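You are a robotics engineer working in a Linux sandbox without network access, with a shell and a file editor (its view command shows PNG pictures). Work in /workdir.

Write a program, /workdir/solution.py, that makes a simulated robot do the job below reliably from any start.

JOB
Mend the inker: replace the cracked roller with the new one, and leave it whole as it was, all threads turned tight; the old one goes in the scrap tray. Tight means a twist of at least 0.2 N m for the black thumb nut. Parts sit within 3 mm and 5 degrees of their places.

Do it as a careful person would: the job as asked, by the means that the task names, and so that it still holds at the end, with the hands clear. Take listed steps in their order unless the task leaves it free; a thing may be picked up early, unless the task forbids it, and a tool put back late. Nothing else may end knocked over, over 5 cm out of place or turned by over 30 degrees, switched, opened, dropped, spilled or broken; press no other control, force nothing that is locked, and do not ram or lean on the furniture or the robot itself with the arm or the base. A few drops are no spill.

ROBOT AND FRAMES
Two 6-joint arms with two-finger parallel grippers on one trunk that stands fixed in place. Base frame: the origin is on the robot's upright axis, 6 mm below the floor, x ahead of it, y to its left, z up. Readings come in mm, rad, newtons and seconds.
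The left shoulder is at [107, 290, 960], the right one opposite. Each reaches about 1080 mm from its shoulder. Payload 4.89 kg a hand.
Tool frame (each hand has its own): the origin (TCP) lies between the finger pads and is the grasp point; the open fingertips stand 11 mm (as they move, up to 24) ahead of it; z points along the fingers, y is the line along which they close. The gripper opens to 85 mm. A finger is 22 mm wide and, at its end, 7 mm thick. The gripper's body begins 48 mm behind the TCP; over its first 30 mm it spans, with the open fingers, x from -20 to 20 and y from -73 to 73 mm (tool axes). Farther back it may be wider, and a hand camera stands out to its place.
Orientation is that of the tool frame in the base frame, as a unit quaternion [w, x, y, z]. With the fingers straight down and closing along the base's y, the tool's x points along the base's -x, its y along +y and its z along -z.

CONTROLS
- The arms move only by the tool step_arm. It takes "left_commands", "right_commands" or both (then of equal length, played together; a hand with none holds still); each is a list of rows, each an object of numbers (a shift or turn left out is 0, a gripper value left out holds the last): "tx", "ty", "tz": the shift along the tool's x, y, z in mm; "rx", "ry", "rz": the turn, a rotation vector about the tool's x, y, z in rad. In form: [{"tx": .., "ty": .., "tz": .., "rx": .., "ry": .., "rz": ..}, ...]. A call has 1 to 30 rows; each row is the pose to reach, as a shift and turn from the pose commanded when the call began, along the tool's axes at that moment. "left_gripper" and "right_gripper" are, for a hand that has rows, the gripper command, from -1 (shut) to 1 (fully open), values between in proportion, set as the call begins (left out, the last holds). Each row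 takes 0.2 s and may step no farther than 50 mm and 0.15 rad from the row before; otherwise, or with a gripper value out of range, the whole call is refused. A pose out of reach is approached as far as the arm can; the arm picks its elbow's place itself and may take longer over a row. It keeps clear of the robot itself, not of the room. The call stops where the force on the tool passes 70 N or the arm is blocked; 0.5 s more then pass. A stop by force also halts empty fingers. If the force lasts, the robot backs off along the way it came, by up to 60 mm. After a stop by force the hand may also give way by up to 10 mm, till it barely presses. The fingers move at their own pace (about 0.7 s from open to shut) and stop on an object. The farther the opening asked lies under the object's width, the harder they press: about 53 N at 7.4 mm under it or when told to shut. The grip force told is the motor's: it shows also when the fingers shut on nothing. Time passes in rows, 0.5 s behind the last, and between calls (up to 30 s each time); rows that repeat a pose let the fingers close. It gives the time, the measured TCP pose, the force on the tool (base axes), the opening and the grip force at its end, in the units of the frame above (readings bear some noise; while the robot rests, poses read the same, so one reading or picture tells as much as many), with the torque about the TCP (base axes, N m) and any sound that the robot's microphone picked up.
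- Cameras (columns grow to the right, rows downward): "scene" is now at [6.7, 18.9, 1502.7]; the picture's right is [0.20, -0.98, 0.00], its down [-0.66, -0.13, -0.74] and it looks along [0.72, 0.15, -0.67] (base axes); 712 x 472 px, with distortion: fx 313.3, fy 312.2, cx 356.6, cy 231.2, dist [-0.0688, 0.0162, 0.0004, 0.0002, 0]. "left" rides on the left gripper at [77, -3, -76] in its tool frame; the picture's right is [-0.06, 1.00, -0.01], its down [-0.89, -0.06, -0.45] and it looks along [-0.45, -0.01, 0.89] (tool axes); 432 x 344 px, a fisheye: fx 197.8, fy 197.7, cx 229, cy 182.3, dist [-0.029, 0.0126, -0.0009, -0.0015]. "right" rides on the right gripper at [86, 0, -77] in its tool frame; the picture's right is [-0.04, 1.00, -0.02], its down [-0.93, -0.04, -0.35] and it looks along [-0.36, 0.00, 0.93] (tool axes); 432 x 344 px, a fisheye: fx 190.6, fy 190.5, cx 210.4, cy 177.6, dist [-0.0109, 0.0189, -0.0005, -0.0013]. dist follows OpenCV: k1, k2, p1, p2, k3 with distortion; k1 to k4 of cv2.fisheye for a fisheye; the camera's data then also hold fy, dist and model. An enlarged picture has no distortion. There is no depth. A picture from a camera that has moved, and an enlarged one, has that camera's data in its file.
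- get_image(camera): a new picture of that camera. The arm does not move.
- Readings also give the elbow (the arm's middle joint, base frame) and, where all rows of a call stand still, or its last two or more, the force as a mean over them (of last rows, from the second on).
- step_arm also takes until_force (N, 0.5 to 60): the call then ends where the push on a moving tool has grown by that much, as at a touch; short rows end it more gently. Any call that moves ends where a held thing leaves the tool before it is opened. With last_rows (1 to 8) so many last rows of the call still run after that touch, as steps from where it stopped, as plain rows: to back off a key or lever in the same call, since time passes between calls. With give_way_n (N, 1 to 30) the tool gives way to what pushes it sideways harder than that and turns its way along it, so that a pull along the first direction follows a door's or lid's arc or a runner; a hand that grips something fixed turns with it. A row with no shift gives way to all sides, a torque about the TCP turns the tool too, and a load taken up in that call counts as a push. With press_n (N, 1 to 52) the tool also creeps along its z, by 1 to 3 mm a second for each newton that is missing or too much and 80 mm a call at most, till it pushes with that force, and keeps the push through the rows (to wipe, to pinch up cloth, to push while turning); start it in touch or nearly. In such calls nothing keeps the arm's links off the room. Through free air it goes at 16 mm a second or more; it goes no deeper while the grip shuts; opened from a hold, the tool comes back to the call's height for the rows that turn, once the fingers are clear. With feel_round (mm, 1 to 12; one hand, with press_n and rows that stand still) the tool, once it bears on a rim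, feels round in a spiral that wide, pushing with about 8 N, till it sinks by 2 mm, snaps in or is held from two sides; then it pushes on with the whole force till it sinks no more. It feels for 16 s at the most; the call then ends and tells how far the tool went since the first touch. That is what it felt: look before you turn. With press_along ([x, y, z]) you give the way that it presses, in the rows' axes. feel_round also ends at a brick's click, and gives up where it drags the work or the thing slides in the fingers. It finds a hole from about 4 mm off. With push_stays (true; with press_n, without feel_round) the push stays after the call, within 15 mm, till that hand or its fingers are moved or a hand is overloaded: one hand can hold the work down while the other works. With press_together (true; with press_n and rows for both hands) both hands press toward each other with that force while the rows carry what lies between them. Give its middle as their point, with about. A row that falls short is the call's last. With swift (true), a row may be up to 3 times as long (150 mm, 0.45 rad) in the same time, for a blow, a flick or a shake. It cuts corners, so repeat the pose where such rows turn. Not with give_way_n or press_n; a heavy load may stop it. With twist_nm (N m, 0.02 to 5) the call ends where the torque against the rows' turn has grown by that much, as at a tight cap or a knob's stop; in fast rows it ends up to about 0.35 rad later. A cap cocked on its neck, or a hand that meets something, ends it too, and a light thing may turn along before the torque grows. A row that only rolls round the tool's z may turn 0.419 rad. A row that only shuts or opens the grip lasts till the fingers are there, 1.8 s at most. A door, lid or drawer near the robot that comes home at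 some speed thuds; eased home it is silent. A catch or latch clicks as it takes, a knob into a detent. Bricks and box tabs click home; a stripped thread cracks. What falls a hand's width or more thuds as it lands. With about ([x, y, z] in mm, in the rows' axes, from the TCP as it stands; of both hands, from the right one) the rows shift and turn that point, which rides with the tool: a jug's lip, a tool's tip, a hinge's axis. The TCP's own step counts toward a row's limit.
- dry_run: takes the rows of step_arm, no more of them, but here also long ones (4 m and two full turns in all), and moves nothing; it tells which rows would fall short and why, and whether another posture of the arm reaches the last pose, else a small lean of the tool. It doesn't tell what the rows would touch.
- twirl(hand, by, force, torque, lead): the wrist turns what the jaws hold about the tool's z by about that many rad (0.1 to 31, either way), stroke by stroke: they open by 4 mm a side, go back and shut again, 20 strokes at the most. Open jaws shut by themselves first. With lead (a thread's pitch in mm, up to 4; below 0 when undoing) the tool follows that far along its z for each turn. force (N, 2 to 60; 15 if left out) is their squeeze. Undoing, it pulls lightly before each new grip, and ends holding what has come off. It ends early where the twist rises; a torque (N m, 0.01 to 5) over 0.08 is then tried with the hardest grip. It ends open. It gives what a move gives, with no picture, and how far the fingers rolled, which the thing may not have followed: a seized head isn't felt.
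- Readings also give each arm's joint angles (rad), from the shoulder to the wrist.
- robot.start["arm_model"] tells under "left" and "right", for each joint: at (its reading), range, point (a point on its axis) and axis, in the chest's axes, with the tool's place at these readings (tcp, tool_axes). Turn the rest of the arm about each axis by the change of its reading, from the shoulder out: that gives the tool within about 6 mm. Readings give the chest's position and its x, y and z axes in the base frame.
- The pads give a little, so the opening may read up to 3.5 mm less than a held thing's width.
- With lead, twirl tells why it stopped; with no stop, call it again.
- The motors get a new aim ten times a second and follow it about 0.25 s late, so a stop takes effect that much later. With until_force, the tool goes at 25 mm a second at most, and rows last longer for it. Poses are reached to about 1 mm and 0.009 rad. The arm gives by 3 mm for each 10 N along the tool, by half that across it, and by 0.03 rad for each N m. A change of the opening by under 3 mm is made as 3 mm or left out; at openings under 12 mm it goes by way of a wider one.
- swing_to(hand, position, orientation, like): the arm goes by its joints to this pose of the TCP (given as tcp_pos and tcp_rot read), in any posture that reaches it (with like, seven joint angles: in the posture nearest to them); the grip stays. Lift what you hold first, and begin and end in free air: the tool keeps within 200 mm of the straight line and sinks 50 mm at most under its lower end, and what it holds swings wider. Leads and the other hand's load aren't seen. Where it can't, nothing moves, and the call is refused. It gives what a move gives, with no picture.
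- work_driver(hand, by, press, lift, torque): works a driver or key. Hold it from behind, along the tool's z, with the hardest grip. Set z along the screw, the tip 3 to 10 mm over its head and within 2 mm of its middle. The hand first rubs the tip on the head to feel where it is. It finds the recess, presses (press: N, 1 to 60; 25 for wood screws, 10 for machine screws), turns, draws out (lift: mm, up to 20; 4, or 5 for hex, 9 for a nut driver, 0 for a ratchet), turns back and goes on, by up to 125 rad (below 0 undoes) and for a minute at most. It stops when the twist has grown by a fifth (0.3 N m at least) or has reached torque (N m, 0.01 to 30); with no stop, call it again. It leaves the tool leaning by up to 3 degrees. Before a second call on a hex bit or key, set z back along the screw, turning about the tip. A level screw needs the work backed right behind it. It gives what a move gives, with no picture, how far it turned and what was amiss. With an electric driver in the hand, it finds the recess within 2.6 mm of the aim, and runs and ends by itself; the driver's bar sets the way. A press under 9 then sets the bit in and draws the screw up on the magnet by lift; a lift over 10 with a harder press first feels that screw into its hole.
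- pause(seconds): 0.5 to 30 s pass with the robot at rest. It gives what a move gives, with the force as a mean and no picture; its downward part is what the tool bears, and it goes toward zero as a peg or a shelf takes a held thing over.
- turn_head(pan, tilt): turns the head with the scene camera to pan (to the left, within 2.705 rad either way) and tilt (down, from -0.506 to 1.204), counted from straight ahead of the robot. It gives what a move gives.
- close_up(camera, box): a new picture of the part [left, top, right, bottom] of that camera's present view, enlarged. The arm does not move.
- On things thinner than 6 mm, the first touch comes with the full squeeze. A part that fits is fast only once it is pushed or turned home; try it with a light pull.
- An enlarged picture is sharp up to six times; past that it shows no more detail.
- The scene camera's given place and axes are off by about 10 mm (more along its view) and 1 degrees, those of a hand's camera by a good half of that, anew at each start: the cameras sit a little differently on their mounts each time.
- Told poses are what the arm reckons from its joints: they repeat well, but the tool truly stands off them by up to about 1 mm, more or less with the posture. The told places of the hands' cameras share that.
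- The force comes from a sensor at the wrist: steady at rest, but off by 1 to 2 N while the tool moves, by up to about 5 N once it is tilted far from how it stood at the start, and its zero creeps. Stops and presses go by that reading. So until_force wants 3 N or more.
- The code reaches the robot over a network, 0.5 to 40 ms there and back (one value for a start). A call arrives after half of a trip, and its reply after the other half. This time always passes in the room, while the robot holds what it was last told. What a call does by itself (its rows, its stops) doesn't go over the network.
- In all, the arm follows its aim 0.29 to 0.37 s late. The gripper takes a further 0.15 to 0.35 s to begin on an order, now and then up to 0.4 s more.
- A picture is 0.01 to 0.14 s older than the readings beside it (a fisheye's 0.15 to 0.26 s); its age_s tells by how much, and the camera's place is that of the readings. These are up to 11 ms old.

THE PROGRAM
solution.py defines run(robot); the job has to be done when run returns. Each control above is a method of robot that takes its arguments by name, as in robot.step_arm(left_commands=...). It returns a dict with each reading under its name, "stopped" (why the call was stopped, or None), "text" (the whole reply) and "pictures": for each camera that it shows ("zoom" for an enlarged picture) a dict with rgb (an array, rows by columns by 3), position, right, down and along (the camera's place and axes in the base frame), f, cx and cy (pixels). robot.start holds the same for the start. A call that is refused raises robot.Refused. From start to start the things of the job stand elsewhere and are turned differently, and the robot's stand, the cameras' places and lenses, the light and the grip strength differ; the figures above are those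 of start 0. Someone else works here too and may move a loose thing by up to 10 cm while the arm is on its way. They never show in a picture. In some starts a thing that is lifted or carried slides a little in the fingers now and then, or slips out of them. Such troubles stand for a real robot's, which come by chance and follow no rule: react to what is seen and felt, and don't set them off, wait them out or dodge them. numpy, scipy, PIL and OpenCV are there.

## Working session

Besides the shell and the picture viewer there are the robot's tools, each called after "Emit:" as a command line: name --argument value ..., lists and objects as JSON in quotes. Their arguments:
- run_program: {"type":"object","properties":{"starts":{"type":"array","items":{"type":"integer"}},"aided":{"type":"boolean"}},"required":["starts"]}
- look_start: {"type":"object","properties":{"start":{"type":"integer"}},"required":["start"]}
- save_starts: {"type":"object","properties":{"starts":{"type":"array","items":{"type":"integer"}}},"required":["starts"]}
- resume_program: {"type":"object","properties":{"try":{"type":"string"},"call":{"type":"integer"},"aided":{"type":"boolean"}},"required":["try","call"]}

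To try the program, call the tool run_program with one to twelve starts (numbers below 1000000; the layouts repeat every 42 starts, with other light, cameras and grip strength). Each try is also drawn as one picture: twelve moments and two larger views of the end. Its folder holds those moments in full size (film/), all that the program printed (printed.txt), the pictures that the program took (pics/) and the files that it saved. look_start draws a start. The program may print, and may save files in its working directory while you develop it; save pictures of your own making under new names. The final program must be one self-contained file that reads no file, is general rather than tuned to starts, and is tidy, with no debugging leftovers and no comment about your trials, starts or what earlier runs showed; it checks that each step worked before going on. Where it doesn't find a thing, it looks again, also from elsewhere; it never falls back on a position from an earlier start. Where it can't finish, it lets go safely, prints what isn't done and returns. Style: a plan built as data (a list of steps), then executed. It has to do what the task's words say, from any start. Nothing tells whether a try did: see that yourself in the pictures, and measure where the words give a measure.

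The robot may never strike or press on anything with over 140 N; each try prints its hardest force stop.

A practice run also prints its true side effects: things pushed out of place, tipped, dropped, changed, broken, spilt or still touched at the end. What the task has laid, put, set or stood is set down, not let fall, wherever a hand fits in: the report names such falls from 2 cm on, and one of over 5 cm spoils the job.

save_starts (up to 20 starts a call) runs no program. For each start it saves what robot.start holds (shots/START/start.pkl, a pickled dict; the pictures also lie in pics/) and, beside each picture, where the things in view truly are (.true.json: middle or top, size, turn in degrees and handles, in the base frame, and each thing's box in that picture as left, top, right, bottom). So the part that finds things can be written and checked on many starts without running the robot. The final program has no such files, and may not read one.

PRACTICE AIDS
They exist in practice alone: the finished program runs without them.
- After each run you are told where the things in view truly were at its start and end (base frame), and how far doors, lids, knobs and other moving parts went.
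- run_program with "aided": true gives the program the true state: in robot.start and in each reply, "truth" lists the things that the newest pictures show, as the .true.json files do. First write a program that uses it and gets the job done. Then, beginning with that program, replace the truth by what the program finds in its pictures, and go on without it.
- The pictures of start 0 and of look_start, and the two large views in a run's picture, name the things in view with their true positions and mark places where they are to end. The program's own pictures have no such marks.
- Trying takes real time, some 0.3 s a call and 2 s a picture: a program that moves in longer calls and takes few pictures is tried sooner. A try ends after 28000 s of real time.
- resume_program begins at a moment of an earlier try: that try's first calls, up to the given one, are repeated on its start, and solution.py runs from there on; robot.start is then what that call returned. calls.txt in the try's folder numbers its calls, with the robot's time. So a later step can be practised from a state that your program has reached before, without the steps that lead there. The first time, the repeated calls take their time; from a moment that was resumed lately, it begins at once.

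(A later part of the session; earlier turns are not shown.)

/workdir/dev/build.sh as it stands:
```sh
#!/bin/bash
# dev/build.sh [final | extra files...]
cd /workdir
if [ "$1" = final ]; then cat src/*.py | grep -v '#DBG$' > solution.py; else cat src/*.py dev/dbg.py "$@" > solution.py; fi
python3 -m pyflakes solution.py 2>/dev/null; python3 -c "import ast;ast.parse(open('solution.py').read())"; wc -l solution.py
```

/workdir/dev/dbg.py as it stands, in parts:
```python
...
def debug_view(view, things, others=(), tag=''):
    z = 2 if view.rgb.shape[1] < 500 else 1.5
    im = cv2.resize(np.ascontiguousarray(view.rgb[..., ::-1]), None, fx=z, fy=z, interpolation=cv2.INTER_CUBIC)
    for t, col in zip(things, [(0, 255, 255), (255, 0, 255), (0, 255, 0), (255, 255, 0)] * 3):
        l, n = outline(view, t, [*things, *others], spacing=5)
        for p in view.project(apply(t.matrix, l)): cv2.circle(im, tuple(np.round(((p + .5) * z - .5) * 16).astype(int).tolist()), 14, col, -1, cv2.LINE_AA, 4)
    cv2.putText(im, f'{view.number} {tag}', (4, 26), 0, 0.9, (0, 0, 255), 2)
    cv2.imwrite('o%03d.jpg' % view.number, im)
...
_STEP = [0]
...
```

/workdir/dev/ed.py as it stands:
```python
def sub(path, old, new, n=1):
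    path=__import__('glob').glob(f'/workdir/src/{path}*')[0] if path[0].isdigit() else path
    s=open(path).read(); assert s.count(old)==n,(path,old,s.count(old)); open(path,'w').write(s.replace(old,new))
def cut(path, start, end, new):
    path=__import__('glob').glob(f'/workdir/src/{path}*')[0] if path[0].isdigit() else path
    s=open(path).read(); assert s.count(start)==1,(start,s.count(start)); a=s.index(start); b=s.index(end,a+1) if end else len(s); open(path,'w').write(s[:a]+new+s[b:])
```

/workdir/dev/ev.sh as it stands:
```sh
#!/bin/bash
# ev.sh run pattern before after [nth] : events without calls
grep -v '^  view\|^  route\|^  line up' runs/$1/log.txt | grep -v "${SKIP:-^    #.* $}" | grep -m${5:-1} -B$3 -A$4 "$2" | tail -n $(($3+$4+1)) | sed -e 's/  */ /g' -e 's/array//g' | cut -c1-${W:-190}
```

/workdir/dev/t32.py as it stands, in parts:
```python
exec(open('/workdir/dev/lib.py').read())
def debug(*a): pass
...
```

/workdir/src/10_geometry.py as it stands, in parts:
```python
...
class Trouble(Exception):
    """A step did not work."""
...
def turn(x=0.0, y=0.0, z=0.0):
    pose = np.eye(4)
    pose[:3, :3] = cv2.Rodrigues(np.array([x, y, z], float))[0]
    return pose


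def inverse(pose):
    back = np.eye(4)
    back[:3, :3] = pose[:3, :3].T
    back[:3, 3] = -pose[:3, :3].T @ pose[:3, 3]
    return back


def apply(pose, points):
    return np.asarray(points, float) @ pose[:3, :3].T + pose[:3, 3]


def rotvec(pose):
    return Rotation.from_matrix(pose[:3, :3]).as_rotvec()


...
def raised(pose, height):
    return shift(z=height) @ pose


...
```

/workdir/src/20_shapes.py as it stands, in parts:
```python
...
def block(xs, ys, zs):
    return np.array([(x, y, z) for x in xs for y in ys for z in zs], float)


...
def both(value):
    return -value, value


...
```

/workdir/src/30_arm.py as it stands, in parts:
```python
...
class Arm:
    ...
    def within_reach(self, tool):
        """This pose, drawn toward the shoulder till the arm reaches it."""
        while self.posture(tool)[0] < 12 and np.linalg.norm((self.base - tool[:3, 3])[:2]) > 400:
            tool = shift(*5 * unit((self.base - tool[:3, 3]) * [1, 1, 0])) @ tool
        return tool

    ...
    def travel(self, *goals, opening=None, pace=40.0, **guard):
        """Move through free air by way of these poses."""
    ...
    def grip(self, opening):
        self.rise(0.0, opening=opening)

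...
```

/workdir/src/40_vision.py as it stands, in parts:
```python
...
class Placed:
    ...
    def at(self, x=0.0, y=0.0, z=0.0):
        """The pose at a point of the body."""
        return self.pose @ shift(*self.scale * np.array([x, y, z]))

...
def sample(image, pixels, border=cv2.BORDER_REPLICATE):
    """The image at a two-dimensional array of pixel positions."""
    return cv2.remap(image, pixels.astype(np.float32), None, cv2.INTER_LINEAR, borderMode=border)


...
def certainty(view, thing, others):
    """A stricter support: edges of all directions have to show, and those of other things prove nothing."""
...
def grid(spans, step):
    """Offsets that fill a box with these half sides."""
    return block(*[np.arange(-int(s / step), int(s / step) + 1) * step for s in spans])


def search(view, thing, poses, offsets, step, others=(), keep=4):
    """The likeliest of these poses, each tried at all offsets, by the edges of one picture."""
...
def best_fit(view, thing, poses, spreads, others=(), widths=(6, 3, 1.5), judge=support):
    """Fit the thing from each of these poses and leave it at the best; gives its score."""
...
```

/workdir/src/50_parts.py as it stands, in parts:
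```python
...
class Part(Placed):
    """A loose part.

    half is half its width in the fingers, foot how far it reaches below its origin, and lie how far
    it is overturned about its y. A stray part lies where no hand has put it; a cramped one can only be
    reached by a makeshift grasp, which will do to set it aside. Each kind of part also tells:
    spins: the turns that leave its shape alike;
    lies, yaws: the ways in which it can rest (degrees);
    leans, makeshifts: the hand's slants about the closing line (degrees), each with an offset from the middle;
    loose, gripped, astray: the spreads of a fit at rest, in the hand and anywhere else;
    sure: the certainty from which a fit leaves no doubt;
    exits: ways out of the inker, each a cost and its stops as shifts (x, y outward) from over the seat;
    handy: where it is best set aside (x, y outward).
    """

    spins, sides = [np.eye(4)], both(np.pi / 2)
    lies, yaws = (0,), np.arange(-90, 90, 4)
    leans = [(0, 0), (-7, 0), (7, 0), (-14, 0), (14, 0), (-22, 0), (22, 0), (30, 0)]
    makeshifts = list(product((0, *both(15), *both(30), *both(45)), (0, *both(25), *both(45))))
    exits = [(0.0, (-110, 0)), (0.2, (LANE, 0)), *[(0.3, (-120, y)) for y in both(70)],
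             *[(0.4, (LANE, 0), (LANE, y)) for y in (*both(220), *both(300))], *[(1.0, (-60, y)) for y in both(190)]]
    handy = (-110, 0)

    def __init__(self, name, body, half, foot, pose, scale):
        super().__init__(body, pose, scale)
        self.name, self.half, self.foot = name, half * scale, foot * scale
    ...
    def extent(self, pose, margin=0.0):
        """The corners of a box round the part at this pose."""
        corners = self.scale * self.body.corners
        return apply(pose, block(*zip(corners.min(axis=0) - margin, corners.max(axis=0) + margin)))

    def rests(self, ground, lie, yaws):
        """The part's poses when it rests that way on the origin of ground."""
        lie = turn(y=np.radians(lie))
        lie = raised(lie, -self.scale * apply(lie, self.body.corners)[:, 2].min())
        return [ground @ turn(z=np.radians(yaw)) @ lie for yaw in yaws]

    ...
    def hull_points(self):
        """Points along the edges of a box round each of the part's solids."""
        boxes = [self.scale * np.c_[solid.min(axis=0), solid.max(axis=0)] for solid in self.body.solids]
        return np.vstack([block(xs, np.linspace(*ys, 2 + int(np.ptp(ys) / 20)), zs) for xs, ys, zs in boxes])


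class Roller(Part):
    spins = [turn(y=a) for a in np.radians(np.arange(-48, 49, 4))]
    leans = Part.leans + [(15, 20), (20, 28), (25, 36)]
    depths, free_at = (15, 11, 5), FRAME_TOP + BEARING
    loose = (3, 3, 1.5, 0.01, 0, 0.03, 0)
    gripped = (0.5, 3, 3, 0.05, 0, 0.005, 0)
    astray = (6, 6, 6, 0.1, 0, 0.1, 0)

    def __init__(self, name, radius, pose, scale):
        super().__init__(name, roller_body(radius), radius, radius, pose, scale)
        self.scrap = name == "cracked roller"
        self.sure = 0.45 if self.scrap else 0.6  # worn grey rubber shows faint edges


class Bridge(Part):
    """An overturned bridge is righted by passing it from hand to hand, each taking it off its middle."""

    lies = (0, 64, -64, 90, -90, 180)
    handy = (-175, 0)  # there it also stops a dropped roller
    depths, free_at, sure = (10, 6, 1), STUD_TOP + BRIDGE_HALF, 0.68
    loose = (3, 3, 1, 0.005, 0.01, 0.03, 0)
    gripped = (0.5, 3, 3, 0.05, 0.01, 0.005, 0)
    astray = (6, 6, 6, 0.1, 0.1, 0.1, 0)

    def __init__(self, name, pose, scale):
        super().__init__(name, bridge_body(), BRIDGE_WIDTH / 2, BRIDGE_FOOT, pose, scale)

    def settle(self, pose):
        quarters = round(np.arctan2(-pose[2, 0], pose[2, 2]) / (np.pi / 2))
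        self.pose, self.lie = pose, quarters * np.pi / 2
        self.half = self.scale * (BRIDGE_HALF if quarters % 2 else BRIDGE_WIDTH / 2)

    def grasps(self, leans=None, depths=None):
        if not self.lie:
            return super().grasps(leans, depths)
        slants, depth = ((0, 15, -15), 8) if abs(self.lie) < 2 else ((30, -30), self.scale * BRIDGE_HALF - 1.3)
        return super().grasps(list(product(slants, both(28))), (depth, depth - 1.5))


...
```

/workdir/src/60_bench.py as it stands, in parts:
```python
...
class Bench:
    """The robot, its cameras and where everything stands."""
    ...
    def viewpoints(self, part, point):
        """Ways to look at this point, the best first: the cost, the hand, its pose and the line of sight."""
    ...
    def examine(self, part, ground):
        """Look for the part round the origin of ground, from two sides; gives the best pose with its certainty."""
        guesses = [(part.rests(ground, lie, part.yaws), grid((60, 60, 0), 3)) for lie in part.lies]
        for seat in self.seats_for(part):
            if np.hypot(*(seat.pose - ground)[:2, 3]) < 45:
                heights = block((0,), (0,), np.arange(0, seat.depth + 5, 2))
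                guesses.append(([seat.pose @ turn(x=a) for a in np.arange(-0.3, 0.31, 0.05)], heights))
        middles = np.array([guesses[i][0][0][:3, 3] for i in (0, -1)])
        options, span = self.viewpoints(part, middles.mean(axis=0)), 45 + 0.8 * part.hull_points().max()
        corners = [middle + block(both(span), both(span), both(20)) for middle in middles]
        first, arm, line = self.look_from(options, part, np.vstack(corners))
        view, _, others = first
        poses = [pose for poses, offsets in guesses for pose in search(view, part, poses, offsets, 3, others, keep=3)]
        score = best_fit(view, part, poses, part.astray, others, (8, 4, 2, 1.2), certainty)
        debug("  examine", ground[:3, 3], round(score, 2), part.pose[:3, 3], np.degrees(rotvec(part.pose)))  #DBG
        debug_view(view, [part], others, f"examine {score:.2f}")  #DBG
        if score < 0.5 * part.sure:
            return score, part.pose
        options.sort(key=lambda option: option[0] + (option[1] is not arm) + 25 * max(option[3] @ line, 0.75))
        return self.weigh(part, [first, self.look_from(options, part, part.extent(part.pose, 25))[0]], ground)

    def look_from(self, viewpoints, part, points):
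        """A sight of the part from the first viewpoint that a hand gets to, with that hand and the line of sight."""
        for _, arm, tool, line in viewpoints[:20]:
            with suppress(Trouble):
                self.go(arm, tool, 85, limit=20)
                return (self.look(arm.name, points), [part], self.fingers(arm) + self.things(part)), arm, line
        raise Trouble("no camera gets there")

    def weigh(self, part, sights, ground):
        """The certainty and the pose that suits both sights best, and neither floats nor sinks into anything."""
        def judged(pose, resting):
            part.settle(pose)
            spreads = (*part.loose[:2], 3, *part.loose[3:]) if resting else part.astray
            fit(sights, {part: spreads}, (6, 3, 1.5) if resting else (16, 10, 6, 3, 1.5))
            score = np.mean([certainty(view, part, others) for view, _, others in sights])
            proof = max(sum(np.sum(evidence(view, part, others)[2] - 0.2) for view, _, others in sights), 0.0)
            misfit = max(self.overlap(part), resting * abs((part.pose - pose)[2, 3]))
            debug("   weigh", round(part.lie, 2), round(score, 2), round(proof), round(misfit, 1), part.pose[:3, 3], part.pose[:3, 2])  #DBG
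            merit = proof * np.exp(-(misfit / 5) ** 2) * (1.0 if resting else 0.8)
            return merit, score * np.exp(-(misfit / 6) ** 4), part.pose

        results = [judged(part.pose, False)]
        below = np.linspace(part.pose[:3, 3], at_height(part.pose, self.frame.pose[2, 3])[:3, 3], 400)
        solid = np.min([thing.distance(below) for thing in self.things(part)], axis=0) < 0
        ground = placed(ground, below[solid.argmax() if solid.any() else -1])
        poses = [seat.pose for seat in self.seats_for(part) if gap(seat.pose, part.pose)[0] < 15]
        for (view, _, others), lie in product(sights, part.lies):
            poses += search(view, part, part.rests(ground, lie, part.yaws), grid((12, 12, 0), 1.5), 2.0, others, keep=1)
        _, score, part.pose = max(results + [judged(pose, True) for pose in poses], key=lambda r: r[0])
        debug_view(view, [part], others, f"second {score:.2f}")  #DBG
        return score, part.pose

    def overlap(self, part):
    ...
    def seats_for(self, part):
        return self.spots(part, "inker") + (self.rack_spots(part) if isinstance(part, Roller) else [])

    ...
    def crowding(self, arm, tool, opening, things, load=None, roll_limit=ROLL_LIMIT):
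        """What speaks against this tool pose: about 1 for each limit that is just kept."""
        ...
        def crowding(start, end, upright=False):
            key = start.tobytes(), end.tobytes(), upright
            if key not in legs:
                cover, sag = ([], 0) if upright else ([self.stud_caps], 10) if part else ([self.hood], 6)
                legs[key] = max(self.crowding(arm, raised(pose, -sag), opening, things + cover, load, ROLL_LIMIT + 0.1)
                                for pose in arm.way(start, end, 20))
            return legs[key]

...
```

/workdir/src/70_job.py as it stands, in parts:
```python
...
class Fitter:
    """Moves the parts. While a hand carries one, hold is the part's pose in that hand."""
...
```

View /tmp/m.png

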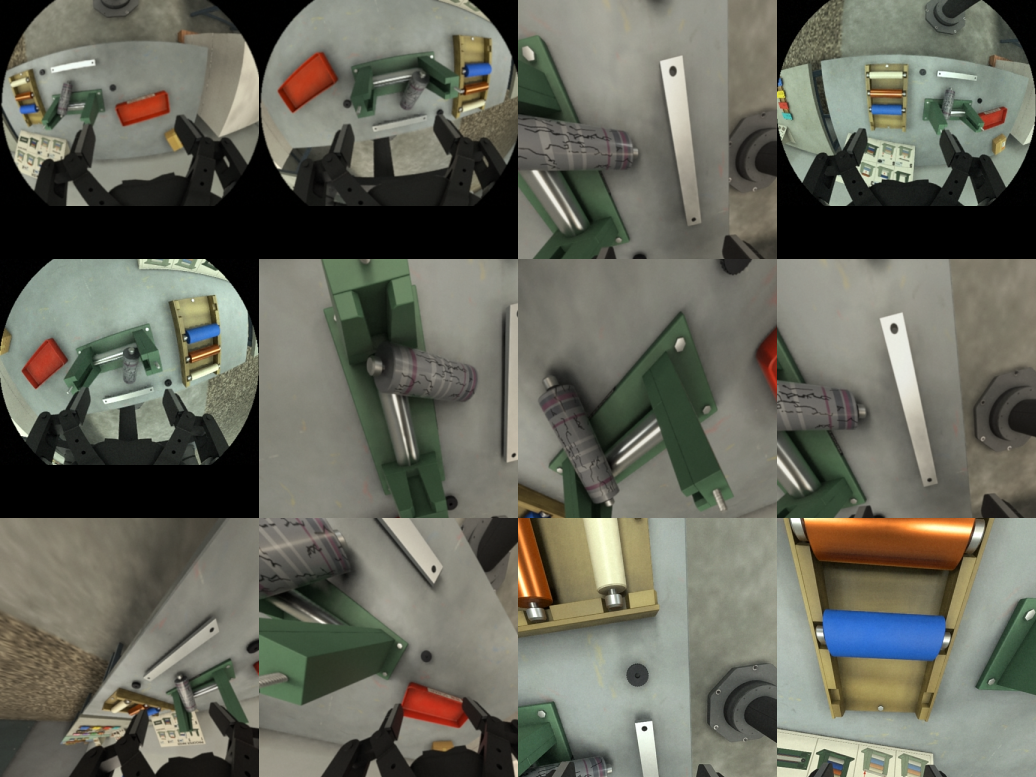

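```bash
cd /workdir && cmp solution.py solution_034.py.txt && echo intact
```

```text
intact
```

```bash
cd /workdir && cat > /tmp/e.py <<'EOF'
import sys; sys.path.insert(0,'/workdir/dev')
from ed import *
sub('50','''    lies, yaws: the ways in which it can rest (degrees);
''','''    lies, yaws: the ways in which it can rest (degrees);
    props: the ways in which it can rest with one end on something, each a lie and a slope;
''')
sub('50','''    lies, yaws = (0,), np.arange(-90, 90, 4)
''','''    lies, yaws, props = (0,), np.arange(-90, 90, 4), []
''')
sub('50','''    def rests(self, ground, lie, yaws):
        """The part's poses when it rests that way on the origin of ground."""
        lie = turn(y=np.radians(lie))
''','''    def rests(self, ground, lie, yaws, slope=0):
        """The part's poses when it rests that way on the origin of ground."""
        lie = turn(x=np.radians(slope)) @ turn(y=np.radians(lie))
''')
sub('50','''    leans = Part.leans + [(15, 20), (20, 28), (25, 36)]
''','''    props = [(0, slope) for slope in range(-75, 76, 15) if slope]
    leans = Part.leans + [(15, 20), (20, 28), (25, 36)]
''')
sub('50','''    lies = (0, 64, -64, 90, -90, 180)
''','''    lies = (0, 64, -64, 90, -90, 180)
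    props = [(lie, slope) for lie in (0, 180) for slope in range(-60, 61, 15) if slope]
''')
cut('60','''        guesses = [(part.rests(ground, lie, part.yaws), grid((60, 60, 0), 3))''','''    def look_from(''','''        around = grid((60, 60, 0), 3)
        lying = [(part.rests(ground, lie, part.yaws), around) for lie in part.lies]
        propped = [(part.rests(ground, lie, part.yaws, slope), around) for lie, slope in part.props]
        for seat in self.seats_for(part):
            if np.hypot(*(seat.pose - ground)[:2, 3]) < 45:
                heights = block((0,), (0,), np.arange(0, seat.depth + 5, 2))
                lying.append(([seat.pose @ turn(x=a) for a in np.arange(-0.3, 0.31, 0.05)], heights))
        middles = np.array([lying[i][0][0][:3, 3] for i in (0, -1)])
        options, span = self.viewpoints(part, middles.mean(axis=0)), 45 + 0.8 * part.hull_points().max()
        corners = [middle + block(both(span), both(span), both(20)) for middle in middles]
        first, arm, line = self.look_from(options, part, np.vstack(corners))
        options.sort(key=lambda option: option[0] + (option[1] is not arm) + 25 * max(option[3] @ line, 0.75))
        (view, _, others), best = first, (0.0, part.pose)
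        for guesses in (lying, propped):
            poses = [pose for guess in guesses for pose in search(view, part, *guess, 3, others, keep=3)]
            score = best_fit(view, part, poses, part.astray, others, (8, 4, 2, 1.2), certainty)
            debug("  examine", guesses is propped, ground[:3, 3], round(score, 2), part.pose[:3, 3], np.degrees(rotvec(part.pose)))  #DBG
            debug_view(view, [part], others, f"examine {score:.2f}")  #DBG
            if score > max(0.5 * part.sure, best[0]):
                score = self.weigh(part, [first, self.look_from(options, part, part.extent(part.pose, 25))[0]], ground)
            best = max(best, (score, part.pose), key=lambda r: r[0])
            if score > part.sure:
                break
        return best

''')
sub('60','''        """The certainty and the pose that suits both sights best, and neither floats nor sinks into anything."""''',
 '''        """Leave the part where it suits both sights best and neither floats nor sinks in; gives the certainty."""''')
sub('60','''f"second {score:.2f}")  #DBG
        return score, part.pose
''','''f"second {score:.2f}")  #DBG
        return score
''')
EOF
python3 /tmp/e.py && cat > dev/x_lean.py <<'EOF'


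import random as _random
_RNG = _random.Random(0)
_AT = []
_old_init = Fitter.__init__
def _init(self, bench):
    _old_init(self, bench)
    _RNG.seed(1 + int(bench.robot.start['pictures']['scene']['rgb'].sum() % 99730))
    _AT.extend(_RNG.sample([3, 4, 5, 6, 7, 8], 2) + _RNG.sample([2, 9, 99], 1))
Fitter.__init__ = _init
_old_go = Bench.go
def _go(self, arm, goal, opening=None, part=None, hold=None, limit=500):
    if part is None or _STEP[0] - 1 not in _AT:
        return _old_go(self, arm, goal, opening, part, hold, limit)
    _AT.remove(_STEP[0] - 1)
    things = self.things(part)
    for _ in range(300):
        x, y, yaw = _RNG.uniform(-55, -12), _RNG.uniform(-25, 25), _RNG.choice((1, -1)) * _RNG.uniform(1.0, 1.57)
        pose = self.frame.at(x, y, 235) @ turn(z=yaw)
        if self.crowding(arm, pose @ inverse(hold), part.gape, things, apply(hold, part.hull_points())) < 4:
            break
    else:
        return _old_go(self, arm, goal, opening, part, hold, limit)
    _old_go(self, arm, pose @ inverse(hold), None, part, hold)
    while self.crowding(arm, raised(pose, -10) @ inverse(hold), part.gape, things, apply(hold, part.hull_points())) < 4:
        pose = raised(pose, -5)
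    arm.travel(pose @ inverse(hold), pace=10)
    debug('DROP', part.name, (inverse(self.frame.pose) @ arm.pose @ hold)[:3, 3])
    arm.grip(arm.opening + 10); arm.travel(arm.within_reach(raised(arm.aim, 40)), pace=10); arm.grip(0)
    raise Trouble('TEST DROP of ' + part.name)
Bench.go = _go
EOF
grep -n "weigh(" src/*.py | cut -c1-120; dev/build.sh dev/x_lean.py; sync
```

```text
src/60_bench.py:418:                score = self.weigh(part, [first, self.look_from(options, part, part.extent(part.pose
src/60_bench.py:432:    def weigh(self, part, sights, ground):
2254 solution.py
```

```bash
cd /workdir && wc -l solution.py && tail -3 solution.py && sync
```

```text
2254 solution.py
    arm.grip(arm.opening + 10); arm.travel(arm.within_reach(raised(arm.aim, 40)), pace=10); arm.grip(0)
    raise Trouble('TEST DROP of ' + part.name)
Bench.go = _go
```

Emit:
run_program --starts '[180,181,182,183,184,185,186,187]' --aided true

```text
start 180: the program ran to its end; ended at 1131 s after 518 calls; force stops 0; side effects: none; picture: runs/037_start180/film.png
truly, at the start (base frame, mm): cream rider roller middle [806.0, 9.0, 883.0], turned -102.0 degrees; copper roller middle [806.0, 9.0, 851.0], turned -102.0 degrees; new roller middle [731.0, -281.0, 770.0], turned -102.0 degrees; aluminium bridge middle [806.0, 9.0, 903.0], turned -102.0 degrees; black thumb nut middle [825.0, 99.0, 921.0], turned -102.0 degrees; black thumb nut middle [787.0, -80.0, 921.0], turned -102.0 degrees; cracked roller middle [806.0, 9.0, 810.0], turned -102.0 degrees; scrap tray inside top [903.0, 285.0, 738.0], turned -96.0 degrees
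truly, at the end (base frame, mm): cream rider roller middle [807.0, 10.0, 883.0], turned -102.0 degrees; copper roller middle [807.0, 9.0, 850.0], turned -102.0 degrees; new roller middle [805.0, 10.0, 810.0], turned -102.0 degrees; aluminium bridge middle [806.0, 9.0, 903.0], turned -102.0 degrees; black thumb nut middle [825.0, 99.0, 921.0], turned 35.0 degrees; black thumb nut middle [787.0, -80.0, 921.0], turned -108.0 degrees; cracked roller middle [904.0, 284.0, 760.0], turned -96.0 degrees; scrap tray inside top [903.0, 285.0, 738.0], turned -96.0 degrees
Mishap: the left arm fell short of its aim.
Mishap: the left arm fell short of its aim.
Mishap: TEST DROP of copper roller.
The inker is mended.

start 181: the program ran to its end; ended at 1393 s after 563 calls; force stops 0; side effects: none; picture: runs/037_start181/film.png
truly, at the start (base frame, mm): cream rider roller middle [769.0, 161.0, 881.0], turned -81.0 degrees; copper roller middle [769.0, 161.0, 849.0], turned -81.0 degrees; new roller middle [808.0, -136.0, 770.0], turned -81.0 degrees; aluminium bridge middle [769.0, 161.0, 900.0], turned -81.0 degrees; black thumb nut middle [754.0, 251.0, 918.0], turned -81.0 degrees; black thumb nut middle [784.0, 72.0, 918.0], turned -81.0 degrees; cracked roller middle [769.0, 161.0, 809.0], turned -81.0 degrees; scrap tray inside top [763.0, 472.0, 737.0], turned -84.0 degrees
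truly, at the end (base frame, mm): cream rider roller middle [770.0, 161.0, 881.0], turned -81.0 degrees; copper roller middle [769.0, 161.0, 849.0], turned 99.0 degrees; new roller middle [769.0, 162.0, 808.0], turned -81.0 degrees; aluminium bridge middle [769.0, 161.0, 900.0], turned -81.0 degrees; black thumb nut middle [754.0, 251.0, 918.0], turned 178.0 degrees; black thumb nut middle [784.0, 72.0, 918.0], turned 120.0 degrees; cracked roller middle [763.0, 470.0, 759.0], turned 94.0 degrees; scrap tray inside top [763.0, 472.0, 737.0], turned -84.0 degrees
Mishap: TEST DROP of cracked roller.
Mishap: TEST DROP of copper roller.
The inker is mended.

start 182: the program ran to its end; ended at 5051 s after 1011 calls; force stops 0; side effects: none; picture: runs/037_start182/film.png
truly, at the start (base frame, mm): cream rider roller middle [768.0, 141.0, 893.0], turned -78.0 degrees; copper roller middle [768.0, 141.0, 861.0], turned -78.0 degrees; new roller middle [818.0, -155.0, 784.0], turned -78.0 degrees; aluminium bridge middle [768.0, 141.0, 912.0], turned -78.0 degrees; black thumb nut middle [749.0, 228.0, 930.0], turned -78.0 degrees; black thumb nut middle [787.0, 54.0, 930.0], turned -78.0 degrees; cracked roller middle [768.0, 141.0, 822.0], turned -78.0 degrees; scrap tray inside top [735.0, 469.0, 752.0], turned -74.0 degrees; spray bottle middle [755.0, -371.0, 883.0], turned -152.0 degrees; leather ink dabber middle [528.0, 461.0, 798.0], turned -116.0 degrees
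truly, at the end (base frame, mm): cream rider roller middle [767.0, 141.0, 893.0], turned -78.0 degrees; copper roller middle [767.0, 140.0, 861.0], turned -78.0 degrees; new roller middle [768.0, 141.0, 822.0], turned -78.0 degrees; aluminium bridge middle [736.0, 140.0, 844.0], turned 36.0 degrees; black thumb nut middle [666.0, 312.0, 756.0], turned -166.0 degrees; black thumb nut middle [742.0, -35.0, 756.0], turned -150.0 degrees; cracked roller middle [734.0, 469.0, 774.0], turned -74.0 degrees; scrap tray inside top [736.0, 469.0, 752.0], turned -74.0 degrees
Mishap: TEST DROP of cream roller.
Mishap: TEST DROP of cream roller.
Mishap: TEST DROP of bridge.
Mishap: the bridge is not to be found.
Mishap: the bridge is not to be found.
Mishap: the bridge is not to be found.
Mishap: the bridge is not to be found.
Mishap: the bridge is not to be found.
Mishap: the bridge is not to be found.
Mishap: the bridge is not to be found.
Stopped: the bridge could not be moved. Not done: bridge to inker; left nut to inker; right nut to inker

start 183: the program ran to its end; ended at 2786 s after 513 calls; force stops 0; side effects: none; picture: runs/037_start183/film.png
truly, at the start (base frame, mm): cream rider roller middle [800.0, 30.0, 880.0], turned -95.0 degrees; copper roller middle [800.0, 30.0, 850.0], turned -95.0 degrees; new roller middle [757.0, -267.0, 775.0], turned -95.0 degrees; aluminium bridge middle [800.0, 30.0, 898.0], turned -95.0 degrees; black thumb nut middle [808.0, 115.0, 915.0], turned -95.0 degrees; black thumb nut middle [792.0, -55.0, 915.0], turned -95.0 degrees; cracked roller middle [800.0, 30.0, 812.0], turned -95.0 degrees; scrap tray inside top [847.0, 311.0, 745.0], turned -84.0 degrees
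truly, at the end (base frame, mm): cream rider roller middle [800.0, 30.0, 880.0], turned -95.0 degrees; copper roller middle [801.0, 30.0, 849.0], turned -95.0 degrees; new roller middle [757.0, -267.0, 775.0], turned -95.0 degrees; aluminium bridge middle [768.0, 33.0, 832.0], turned 1.0 degrees; black thumb nut middle [742.0, 216.0, 748.0], turned -108.0 degrees; black thumb nut middle [727.0, -131.0, 748.0], turned -168.0 degrees; cracked roller middle [801.0, 30.0, 812.0], turned -95.0 degrees; scrap tray inside top [847.0, 311.0, 745.0], turned -84.0 degrees
Mishap: TEST DROP of bridge.
Mishap: the bridge is not to be found.
Mishap: the bridge is not to be found.
Mishap: the bridge is not to be found.
Mishap: the bridge is not to be found.
Mishap: the bridge is not to be found.
Mishap: the bridge is not to be found.
Mishap: the bridge is not to be found.
Stopped: the bridge could not be moved. Not done: bridge to aside; cream roller to aside; copper roller to aside; cracked roller to tray; new roller to inker; copper roller to inker; cream roller to inker; bridge to inker; left nut to inker; right nut to inker

start 184: the program ran to its end; ended at 1595 s after 629 calls; force stops 0; side effects: none; picture: runs/037_start184/film.png
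truly, at the start (base frame, mm): cream rider roller middle [786.0, 34.0, 870.0], turned -88.0 degrees; copper roller middle [786.0, 34.0, 840.0], turned -88.0 degrees; new roller middle [782.0, -267.0, 766.0], turned -88.0 degrees; aluminium bridge middle [786.0, 34.0, 888.0], turned -88.0 degrees; black thumb nut middle [783.0, 119.0, 905.0], turned -88.0 degrees; black thumb nut middle [789.0, -51.0, 905.0], turned -88.0 degrees; cracked roller middle [786.0, 34.0, 802.0], turned -88.0 degrees; scrap tray inside top [820.0, 354.0, 736.0], turned -76.0 degrees
truly, at the end (base frame, mm): cream rider roller middle [787.0, 34.0, 870.0], turned -88.0 degrees; copper roller middle [785.0, 34.0, 840.0], turned 92.0 degrees; new roller middle [786.0, 34.0, 802.0], turned -88.0 degrees; aluminium bridge middle [786.0, 34.0, 888.0], turned 92.0 degrees; black thumb nut middle [783.0, 119.0, 905.0], turned -155.0 degrees; black thumb nut middle [789.0, -51.0, 905.0], turned 153.0 degrees; cracked roller middle [821.0, 355.0, 757.0], turned -75.0 degrees; scrap tray inside top [820.0, 354.0, 736.0], turned -76.0 degrees
Mishap: TEST DROP of bridge.
Mishap: the bridge is not where it was.
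Mishap: TEST DROP of cream roller.
Mishap: the cream roller does not go down.
Mishap: TEST DROP of copper roller.
The inker is mended.

start 185: the program ran to its end; ended at 1359 s after 579 calls; force stops 1, the hardest at 70 N; side effects: none; picture: runs/037_start185/film.png
truly, at the start (base frame, mm): cream rider roller middle [769.0, -11.0, 882.0], turned -91.0 degrees; copper roller middle [769.0, -11.0, 851.0], turned -91.0 degrees; new roller middle [749.0, -311.0, 773.0], turned -91.0 degrees; aluminium bridge middle [769.0, -11.0, 901.0], turned -91.0 degrees; black thumb nut middle [770.0, 78.0, 919.0], turned -91.0 degrees; black thumb nut middle [767.0, -100.0, 919.0], turned -91.0 degrees; cracked roller middle [769.0, -11.0, 811.0], turned -91.0 degrees; scrap tray inside top [786.0, 296.0, 741.0], turned -97.0 degrees
truly, at the end (base frame, mm): cream rider roller middle [768.0, -11.0, 882.0], turned 89.0 degrees; copper roller middle [768.0, -11.0, 850.0], turned 89.0 degrees; new roller middle [768.0, -11.0, 811.0], turned -91.0 degrees; aluminium bridge middle [768.0, -11.0, 901.0], turned -91.0 degrees; black thumb nut middle [770.0, 78.0, 919.0], turned 155.0 degrees; black thumb nut middle [767.0, -100.0, 919.0], turned 81.0 degrees; cracked roller middle [787.0, 295.0, 763.0], turned -97.0 degrees; scrap tray inside top [786.0, 296.0, 741.0], turned -97.0 degrees
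Mishap: TEST DROP of copper roller.
Mishap: the left arm stopped in row 11 (left hand): the force on the tool passed its limit at 70 N (the readings are from after the stop); the commanded pose is now the measured one.
Mishap: TEST DROP of cream roller.
The inker is mended.

start 186: the program ran to its end; ended at 2734 s after 697 calls; force stops 0; side effects: none; picture: runs/037_start186/film.png
truly, at the start (base frame, mm): cream rider roller middle [805.0, -106.0, 876.0], turned -97.0 degrees; copper roller middle [805.0, -106.0, 846.0], turned -97.0 degrees; new roller middle [756.0, -402.0, 771.0], turned -97.0 degrees; aluminium bridge middle [805.0, -106.0, 894.0], turned -97.0 degrees; black thumb nut middle [816.0, -21.0, 911.0], turned -97.0 degrees; black thumb nut middle [794.0, -190.0, 911.0], turned -97.0 degrees; cracked roller middle [805.0, -106.0, 808.0], turned -97.0 degrees; scrap tray inside top [864.0, 191.0, 741.0], turned -79.0 degrees; vacuum flask middle [668.0, -215.0, 870.0], turned 31.0 degrees
truly, at the end (base frame, mm): cream rider roller middle [804.0, -105.0, 876.0], turned -97.0 degrees; copper roller middle [806.0, -106.0, 846.0], turned -97.0 degrees; new roller middle [756.0, -402.0, 771.0], turned -97.0 degrees; aluminium bridge middle [777.0, -86.0, 829.0], turned -163.0 degrees; black thumb nut middle [754.0, 83.0, 744.0], turned -142.0 degrees; black thumb nut middle [688.0, 44.0, 744.0], turned -79.0 degrees; cracked roller middle [804.0, -105.0, 808.0], turned -97.0 degrees; scrap tray inside top [864.0, 191.0, 741.0], turned -79.0 degrees; spray bottle middle [671.0, -614.0, 872.0], turned -80.0 degrees
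Mishap: the right arm stopped in row 20 (right hand): the held thing left the tool; the commanded pose is now the measured one.
Mishap: TEST DROP of bridge.
Mishap: the bridge is not to be found.
Mishap: the bridge is not to be found.
Mishap: the bridge is not to be found.
Mishap: the bridge is not to be found.
Mishap: the bridge is not to be found.
Mishap: the bridge is not to be found.
Mishap: the bridge is not to be found.
Stopped: the bridge could not be moved. Not done: bridge to aside; cream roller to aside; copper roller to aside; cracked roller to tray; new roller to inker; copper roller to inker; cream roller to inker; bridge to inker; left nut to inker; right nut to inker

start 187: the program ran to its end; ended at 3503 s after 637 calls; force stops 0; side effects: none; picture: runs/037_start187/film.png
truly, at the start (base frame, mm): cream rider roller middle [804.0, -156.0, 891.0], turned -99.0 degrees; copper roller middle [804.0, -156.0, 857.0], turned -99.0 degrees; new roller middle [747.0, -451.0, 776.0], turned -99.0 degrees; aluminium bridge middle [804.0, -156.0, 910.0], turned -99.0 degrees; black thumb nut middle [819.0, -64.0, 929.0], turned -99.0 degrees; black thumb nut middle [789.0, -248.0, 929.0], turned -99.0 degrees; cracked roller middle [804.0, -156.0, 816.0], turned -99.0 degrees; scrap tray inside top [891.0, 109.0, 744.0], turned -88.0 degrees
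truly, at the end (base frame, mm): cream rider roller middle [805.0, -156.0, 890.0], turned -99.0 degrees; copper roller middle [804.0, -156.0, 857.0], turned -99.0 degrees; new roller middle [747.0, -451.0, 776.0], turned -99.0 degrees; aluminium bridge middle [769.0, -124.0, 840.0], turned 168.0 degrees; black thumb nut middle [771.0, 31.0, 747.0], turned -104.0 degrees; black thumb nut middle [718.0, -310.0, 747.0], turned 178.0 degrees; cracked roller middle [803.0, -156.0, 816.0], turned -99.0 degrees; scrap tray inside top [891.0, 109.0, 744.0], turned -88.0 degrees
Mishap: TEST DROP of bridge.
Mishap: the bridge is not to be found.
Mishap: the bridge is not to be found.
Mishap: the bridge is not to be found.
Mishap: the bridge is not to be found.
Mishap: the bridge is not to be found.
Mishap: the bridge is not to be found.
Mishap: the bridge is not to be found.
Stopped: the bridge could not be moved. Not done: bridge to aside; cream roller to aside; copper roller to aside; cracked roller to tray; new roller to inker; copper roller to inker; cream roller to inker; bridge to inker; left nut to inker; right nut to inker
```

```bash
cd /workdir && for s in 180 181 182 184 185; do echo == $s; grep -h '^DROP\|^  found\|^MISHAP' runs/037_start$s/log.txt | grep -v 'TEST DROP\|not to be found' | sed 's/  */ /g' | cut -c1-190; done; echo; SKIP=zzz dev/ev.sh 037_start185 "passed its limit" 14 2 | cut -c1-230
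```

```text
== 180
MISHAP 216 the left arm fell short of its aim
MISHAP 218 the left arm fell short of its aim
DROP copper roller [-54.19 5.38 122.91]
 found copper roller 0.71 [746.58 25.99 796.74] [-43.86 -28.19 69.93] 0.0 0.0 truth [745.0, 26.0, 798.0] yaw 77.0 tilt 51
== 181
DROP cracked roller [-20.55 21.69 125.49]
 found cracked roller 0.5 [657.95 194.85 762.23] [-5.45 -5.62 93.32] 0.0 0.0 truth [658.0, 195.0, 763.0] yaw -87.0 tilt 117
 found bridge 0.79 [582.76 132.39 748.34] [ 0.05 -0.22 16.53] 0.0 0.0 truth [583.0, 133.0, 744.0] yaw 17.0 tilt 0
DROP copper roller [-28.54 -7.11 126.85]
 found copper roller 0.62 [614.44 117.9 751.56] [ 0.1 0.01 12.52] 0.0 0.0 truth [615.0, 118.0, 752.0] yaw 192.0 tilt 141
 found bridge 0.77 [580. 131.15 747.98] [ 0.11 -0.6 13.64] 0.0 0.0 truth [579.0, 132.0, 744.0] yaw 14.0 tilt 0
== 182
DROP cream roller [-14.97 -8.6 152.4 ]
 found cream roller 0.68 [640.27 33.33 761.78] [ 0.14 -0.01 -5.04] 0.0 0.0 truth [641.0, 34.0, 762.0] yaw 175.0 tilt 129
 found bridge 0.83 [591.73 101.99 763.54] [ 0. -0.21 11.78] 0.0 0.0 truth [592.0, 102.0, 758.0] yaw 12.0 tilt 0
DROP cream roller [-34.06 7.09 152.1 ]
 found cream roller 0.72 [570.58 232.23 761.41] [ 0.32 -0.01 -6.9 ] 0.0 0.0 truth [571.0, 232.0, 762.0] yaw -7.0 tilt 64
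 found bridge 0.83 [572.39 93.95 763.25] [ 0.03 -0.17 27.2 ] 0.0 0.0 truth [573.0, 94.0, 758.0] yaw 27.0 tilt 0
DROP bridge [-17.99 15.98 176.33]
== 184
DROP bridge [-43.55 19.34 172.95]
 found bridge 0.75 [652.77 58.19 743.89] [100.13 144.29 4.86] 3.141592653589793 0.0 truth [652.0, 57.0, 747.0] yaw 110.0 tilt 176
 found bridge 0.72 [605.37 28.53 746.09] [-0.02 -0.2 2.28] 0.0 0.0 truth [605.0, 28.0, 741.0] yaw 182.0 tilt 0
MISHAP 242 the bridge is not where it was
 found bridge 0.8 [593.95 -45.27 745.65] [ 0.07 -0.15 2.13] 0.0 0.0 truth [593.0, -46.0, 741.0] yaw 182.0 tilt 0
DROP cream roller [-50.18 -3.68 146.78]
 found cream roller 0.64 [613.1 37.89 745.09] [0.19 0.01 3.9 ] 0.0 0.0 truth [613.0, 38.0, 745.0] yaw 3.0 tilt 139
 found bridge 0.73 [585.31 25.49 745.75] [ 0.05 -0.27 8.96] 0.0 0.0 truth [584.0, 25.0, 741.0] yaw 189.0 tilt 0
MISHAP 337 the cream roller does not go down
DROP copper roller [-25.59 -5.52 116.77]
 found copper roller 0.67 [657.82 27.25 748.23] [ -0.04 0.03 -58.73] 0.0 0.0 truth [657.0, 26.0, 749.0] yaw 121.0 tilt 42
 found bridge 0.78 [577.62 24.51 746.37] [-0.03 -0.18 4.12] 0.0 0.0 truth [577.0, 24.0, 741.0] yaw 184.0 tilt 0
== 185
DROP copper roller [-18.93 -23.69 141.32]
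 found copper roller 0.65 [631.46 -13.74 753.31] [ 0.38 0.16 43.75] 0.0 0.0 truth [631.0, -13.0, 755.0] yaw 224.0 tilt 73
 found bridge 0.85 [568.72 -5.46 752.23] [-0.04 -0.12 13.5 ] 0.0 0.0 truth [569.0, -5.0, 747.0] yaw 14.0 tilt 0
MISHAP 267 the left arm stopped in row 11 (left hand): the force on the tool passed its limit at 70 N (the readings are from after the stop); the commanded pose is now the measured one
 found cracked roller 0.74 [769.29 -12.62 809.36] [-0.14 0. -1.73] 0.0 98.90372002526493 truth [769.0, -12.0, 811.0] yaw -1.0 tilt 56
DROP cream roller [-12.84 16.1 152.33]
 found cream roller 0.72 [680.62 92.22 749.44] [ -0.5 0.07 -15.93] 0.0 0.0 truth [680.0, 92.0, 751.0] yaw 165.0 tilt 93
 found left nut 0.7 [665.62 141.71 743.8 ] [ 0. 0. -1.04] 0.0 0.0 truth [665.0, 142.0, 745.0] yaw 244.0 tilt 0

 holder 0.73 [ 0.97 0.22 0.62 0. 0. -0.06]
 #255 589.4 r 3 {} [ 674.9 -311.7 796.4] err [ 0.2 -0.8 -0.05] 0.006 F [ 0. 0.3 -2. ] M [-0.03 -0.01 0. ] w 35.3 62.6 
 #256 591.9 r 12 {'until_force': 6} [ 675.1 -312. 779.8] err [ 0.4 -1.1 -0.01] 0.004 F [-0.4 0.7 -2.1] M [-0.09 -0.09 -0.01] w 35.3 62.4 stopped in row 9 (right hand): TOUCH; the commanded p
 lowered True [ 0.4 -1.1 0.54]
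 #257 593.1 r 1 {'gripper': 0.21} [ 675.1 -312. 779.8] err [ 0.4 -1.1 -0.01] 0.004 F [-0.2 0.7 0.6] M [-0.12 -0.06 -0.01] w 51.1 0.0 
 #258 595.0 r 6 {} [ 675.3 -312.3 835.6] err [ 0.6 -1.4 0.14] 0.004 F [-0.6 0.4 0. ] M [-0.07 -0.08 -0.01] w 51.1 0.0 
 confirm copper roller 0.76 [-0.31 -0.98 0.66 -0.36 -0. 0.04] [ 674.74 -310.78 772.55] truth [675.0, -311.0, 773.0] yaw 179.0 tilt 79
STEP 5 cracked roller tray calls 260 wall 646 cpu 63
 choice 1.93 ('left', ([-0. , 0. , 11.03, -0. , -0. , -1.57]), ([ 0., -36., 0.]))
 #261 604.4 r 28 {} [ 519.5 -599.9 1230.9] err [-0.5 0.1 0.9] 0.006 F [-0.1 1.4 0.6] M [-0.18 -0.03 0. ] w 51.1 0.1 
 #262 610.8 l 29 {'gripper': 0.4} [749.4 -12.5 876.4] err [-1.18 -1.22 1.1 ] 0.005 F [ 2.1 -0.1 -1.4] M [0.08 0.16 0.04] w 59.3 0.0 
 confirm cracked roller 0.83 [-0.28 -0.33 -0.26 -0.02 -0. 0.12] [768.52 -12.03 810.17] truth [768.0, -11.0, 811.0] yaw -1.0 tilt 11
 #265 615.7 l 11 {'until_force': 6} [761.1 -11.8 818.9] err [-1.69 -0.77 0.65] 0.008 F [ 1.8 -0.2 -1. ] M [0.08 0.16 0.05] w 59.3 0.2 
 #266 617.8 l 1 {'gripper': -1.0} [761.4 -11.7 819.6] err [-1.39 -0.67 1.35] 0.004 F [ 2.3 -0.6 1.3] M [0.15 0.14 0.08] w 43.2 61.7 
 #267 621.9 l 15 {'until_force': 25} [761.8 -12. 891.3] err [ -0.55 -1.1 -43.13] 0.002 F [ 1.9 0. -4.1] M [0.07 0.12 0.02] w 43.2 61.7 stopped in row 11 (left hand): the force on the tool pa
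MISHAP 267 the left arm stopped in row 11 (left hand): the force on the tool passed its limit at 70 N (the readings are from after the stop); the commanded pose is now the measured one
 #269 624.1 l 1 {'gripper': 0.4} [761.6 -11.7 891.2] err [-0.2 0.3 -0.1] 0.0 F [ 2. -1. -1.4] M [0.19 0.15 0.11] w 59.3 0.0 ['stops so far: 1, the hardest at 70 N']
```

```bash
cd /workdir && for s in 182 183 186 187; do echo == $s; grep -A400 '^DROP bridge' runs/037_start$s/log.txt | grep '^  examine\|^  patches\|^MISHAP' | head -9 | sed -e 's/  */ /g' -e 's/array//g' | cut -c1-230; done
```

```text
== 182
MISHAP 393 TEST DROP of bridge
 patches scene [(([732., 132.]), 1775.0), (([ 780., -161.]), 1050.0), (([803., 525.]), 100.0)] truth [736.0, 140.0, 844.0] yaw 126.0 tilt 74
 examine False [731.85 132.25 751.38] 0.2 [767.26 142. 934.03] [-11.4 -0.47 12.6 ]
 examine True [731.85 132.25 751.38] 0.49 [766.59 136.09 838.72] [ 41.6 57.35 100.66]
 examine False [ 780. -161.05 751.38] 0.3 [719.23 -98.99 767.48] [ 0.57 -0.23 102.27]
 examine True [ 780. -161.05 751.38] 0.39 [ 718.2 -104.08 779.25] [-124.72 111.08 -9.47]
 patches left [(([739., 129.]), 2025.0), (([792., 493.]), 2200.0), (([697., 463.]), 875.0), (([ 788., -175.]), 100.0)] truth [736.0, 140.0, 844.0] yaw 126.0 tilt 74
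 examine False [791.54 493.25 751.38] 0.44 [773.62 475.43 768.74] [ 1.31 0.61 15.83]
 examine True [791.54 493.25 751.38] 0.46 [774.25 478.02 786.64] [10. 2.43 14.91]
== 183
MISHAP 164 TEST DROP of bridge
 patches scene [(([776., 30.]), 1550.0)] truth [768.0, 33.0, 832.0] yaw 91.0 tilt 73
 examine False [775.71 29.98 745.07] 0.12 [796.53 31.73 923.78] [14.09 0.51 -8.48]
 examine True [775.71 29.98 745.07] 0.24 [785.48 90.27 828.43] [-60.93 -0.43 0.51]
 patches left [(([759., 18.]), 2000.0)] truth [768.0, 33.0, 832.0] yaw 91.0 tilt 73
 patches left [(([679., -9.]), 875.0)] truth [768.0, 33.0, 832.0] yaw 91.0 tilt 73
 examine False [678.8 -8.87 745.07] 0.13 [742.46 48.25 761.05] [ 0.94 0.06 -15.49]
 examine True [678.8 -8.87 745.07] 0.55 [741.87 -14.66 827.46] [-96.31 -83.86 49.5 ]
 patches right [(([769., 46.]), 1400.0), (([ 976., -440.]), 525.0), (([1195., 250.]), 225.0), (([714., 678.]), 250.0)] truth [768.0, 33.0, 832.0] yaw 91.0 tilt 73
== 186
MISHAP 402 TEST DROP of bridge
 patches scene [(([781., -93.]), 1750.0)] truth [777.0, -86.0, 829.0] yaw -73.0 tilt 74
 examine False [781.06 -93.39 740.19] 0.13 [ 793.01 -109.11 907.72] [-3.33 -0.67 -8.2 ]
 examine True [781.06 -93.39 740.19] 0.23 [ 802.52 -153.8 823.02] [ -27.71 -146.44 81.28]
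 patches left [(([779., -95.]), 1700.0)] truth [777.0, -86.0, 829.0] yaw -73.0 tilt 74
 patches left [] truth [777.0, -86.0, 829.0] yaw -73.0 tilt 74
 patches right [(([798., -22.]), 100.0)] truth [777.0, -86.0, 829.0] yaw -73.0 tilt 74
 patches right [(([692., -3.]), 425.0)] truth [777.0, -86.0, 829.0] yaw -73.0 tilt 74
 examine False [692.09 -3.19 740.19] 0.1 [753.85 -64.04 752.41] [ 5.96 66.08 -7.64]
== 187
MISHAP 162 TEST DROP of bridge
 patches scene [(([ 790., -130.]), 1725.0), (([ 722., -122.]), 700.0)] truth [769.0, -124.0, 840.0] yaw 258.0 tilt 75
 examine False [ 789.77 -129.84 742.71] 0.27 [ 839.11 -159.55 755.8 ] [ 1.52 63.62 -2.86]
 examine True [ 789.77 -129.84 742.71] 0.31 [ 830.19 -106.24 832.74] [ 6.27 155.87 85.03]
 examine False [ 722.23 -122.03 742.71] 0.24 [ 765.7 -125.72 758.51] [ -2.84 -64.58 0.59]
 examine True [ 722.23 -122.03 742.71] 0.53 [ 772.43 -140.15 819.02] [-108.29 -90.79 37.12]
 patches left [(([ 759., -133.]), 1875.0)] truth [769.0, -124.0, 840.0] yaw 258.0 tilt 75
 examine False [ 758.96 -133.19 742.71] 0.26 [ 758.33 -149.24 747.42] [ 15.74 178.27 -1.82]
 examine True [ 758.96 -133.19 742.71] 0.63 [ 790.11 -140.65 797.69] [-21.06 25.02 -95.16]
```

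```bash
cd /workdir && grep -l "did not come up" runs/0[23]*/printed.txt; echo; grep -l "passed its limit" runs/0[23]*/printed.txt; echo; grep -h "^Mishap" runs/0{24,25,26,27,28,29,30,31,32,33,34,37}_*/printed.txt 2>/dev/null | sed -e 's/row [0-9]*//' -e 's/left arm\|right arm/arm/' -e 's/(left hand)\|(right hand)//' | cut -c1-90 | sort | uniq -c | sort -rn | head -30; SKIP=zzz W=250 dev/ev.sh 037_start180 "fell short" 6 4
```

```text
runs/021_start44/printed.txt

runs/020_start18/printed.txt
runs/022_start34/printed.txt
runs/022_start7/printed.txt
runs/037_start185/printed.txt

     35 Mishap: the bridge is not to be found.
     29 Mishap: the arm stopped in  : the held thing left the tool; the commanded pose is now the 
     14 Mishap: the cream roller is not to be found.
     14 Mishap: TEST DROP of copper roller.
     13 Mishap: TEST DROP of bridge.
     11 Mishap: TEST DROP of cracked roller.
     10 Mishap: TEST DROP of cream roller.
      9 Mishap: TEST DROP of right nut.
      7 Mishap: the fingers met something on their way to the copper roller.
      7 Mishap: the cracked roller is not to be found.
      7 Mishap: no hand has room to move the right nut.
      6 Mishap: TEST.
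      5 Mishap: TEST DROP of new roller.
      4 Mishap: the left nut is not to be found.
      4 Mishap: TEST DROP of left nut.
      3 Mishap: the right nut is not where it was.
      3 Mishap: no hand has room to move the left nut.
      2 Mishap: the right nut had to be drawn clear.
      2 Mishap: the fingers missed the left nut.
      2 Mishap: the cracked roller does not go down.
      2 Mishap: the arm fell short of its aim.
      1 Mishap: the right nut does not go down.
      1 Mishap: the new roller does not go down.
      1 Mishap: the left nut is not where it was.
      1 Mishap: the left nut does not go down.
      1 Mishap: the fingers missed the right nut.
      1 Mishap: the fingers met something on their way to the right nut.
      1 Mishap: the fingers met something on their way to the bridge.
      1 Mishap: the cream roller does not go down.
      1 Mishap: the copper roller is not to be found.
 #211 475.3 l 11 {'until_force': 6} [801.6 9.2 818.8] err [ 2.06 -1.16 2.52] 0.004 F [ 0.3 1.1 -0.1] M [-0.08 0.01 -0.06] w 61.2 0.0 
 #212 477.6 l 1 {'gripper': -1.0} [801.1 9.3 817.8] err [ 1.56 -1.06 1.52] 0.004 F [-2.3 1.8 0. ] M [-0.09 0.1 -0.11] w 44.4 69.4 
 #213 483.3 l 14 {'until_force': 25} [802. 9.5 937. ] err [ 2.31 -0.83 2.31] 0.004 F [ 0.7 1.9 -3.8] M [-0.16 0.05 -0.18] w 44.4 70.0 
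 #214 487.9 l 19 {} [763.8 4. 985.5] err [ 1.55 -0.61 2.31] 0.009 F [-0.4 0.7 -3.1] M [-0.09 -0.06 0.02] w 44.4 69.2 
 #215 492.9 l 21 {} [765.2 7.9 833.1] err [2.95 3.29 4.91] 0.049 F [-4.5 17.5 3.7] M [-1.65 -0.4 -0.17] w 44.4 69.5 
 #216 493.9 l 2 {} [764.3 8.3 833.4] err [2.05 3.69 5.21] 0.043 F [-3.1 29.9 12.4] M [-3.05 -0.43 -0.02] w 44.4 70.1 
MISHAP 216 the left arm fell short of its aim
 #218 501.9 l 30 {} [847.4 148.4 992.4] err [ 0.93 -21.87 3.74] 0.088 F [-0.2 -0.1 -3.4] M [ 0. -0.05 0. ] w 44.4 69.7 
MISHAP 218 the left arm fell short of its aim
 #220 510.5 l 30 {} [676.9 266.6 887.5] err [-0.57 -0.22 -0.23] 0.004 F [-0.3 -0.2 -3.1] M [ 0.04 -0.04 0.03] w 44.4 70.4 
 #221 515.4 l 5 {'until_force': 8} [677.2 266.2 786.4] err [-0.27 -0.62 -0.39] 0.004 F [-0.4 0.1 -2.8] M [ 0. -0.06 0.03] w 44.4 69.4 
```

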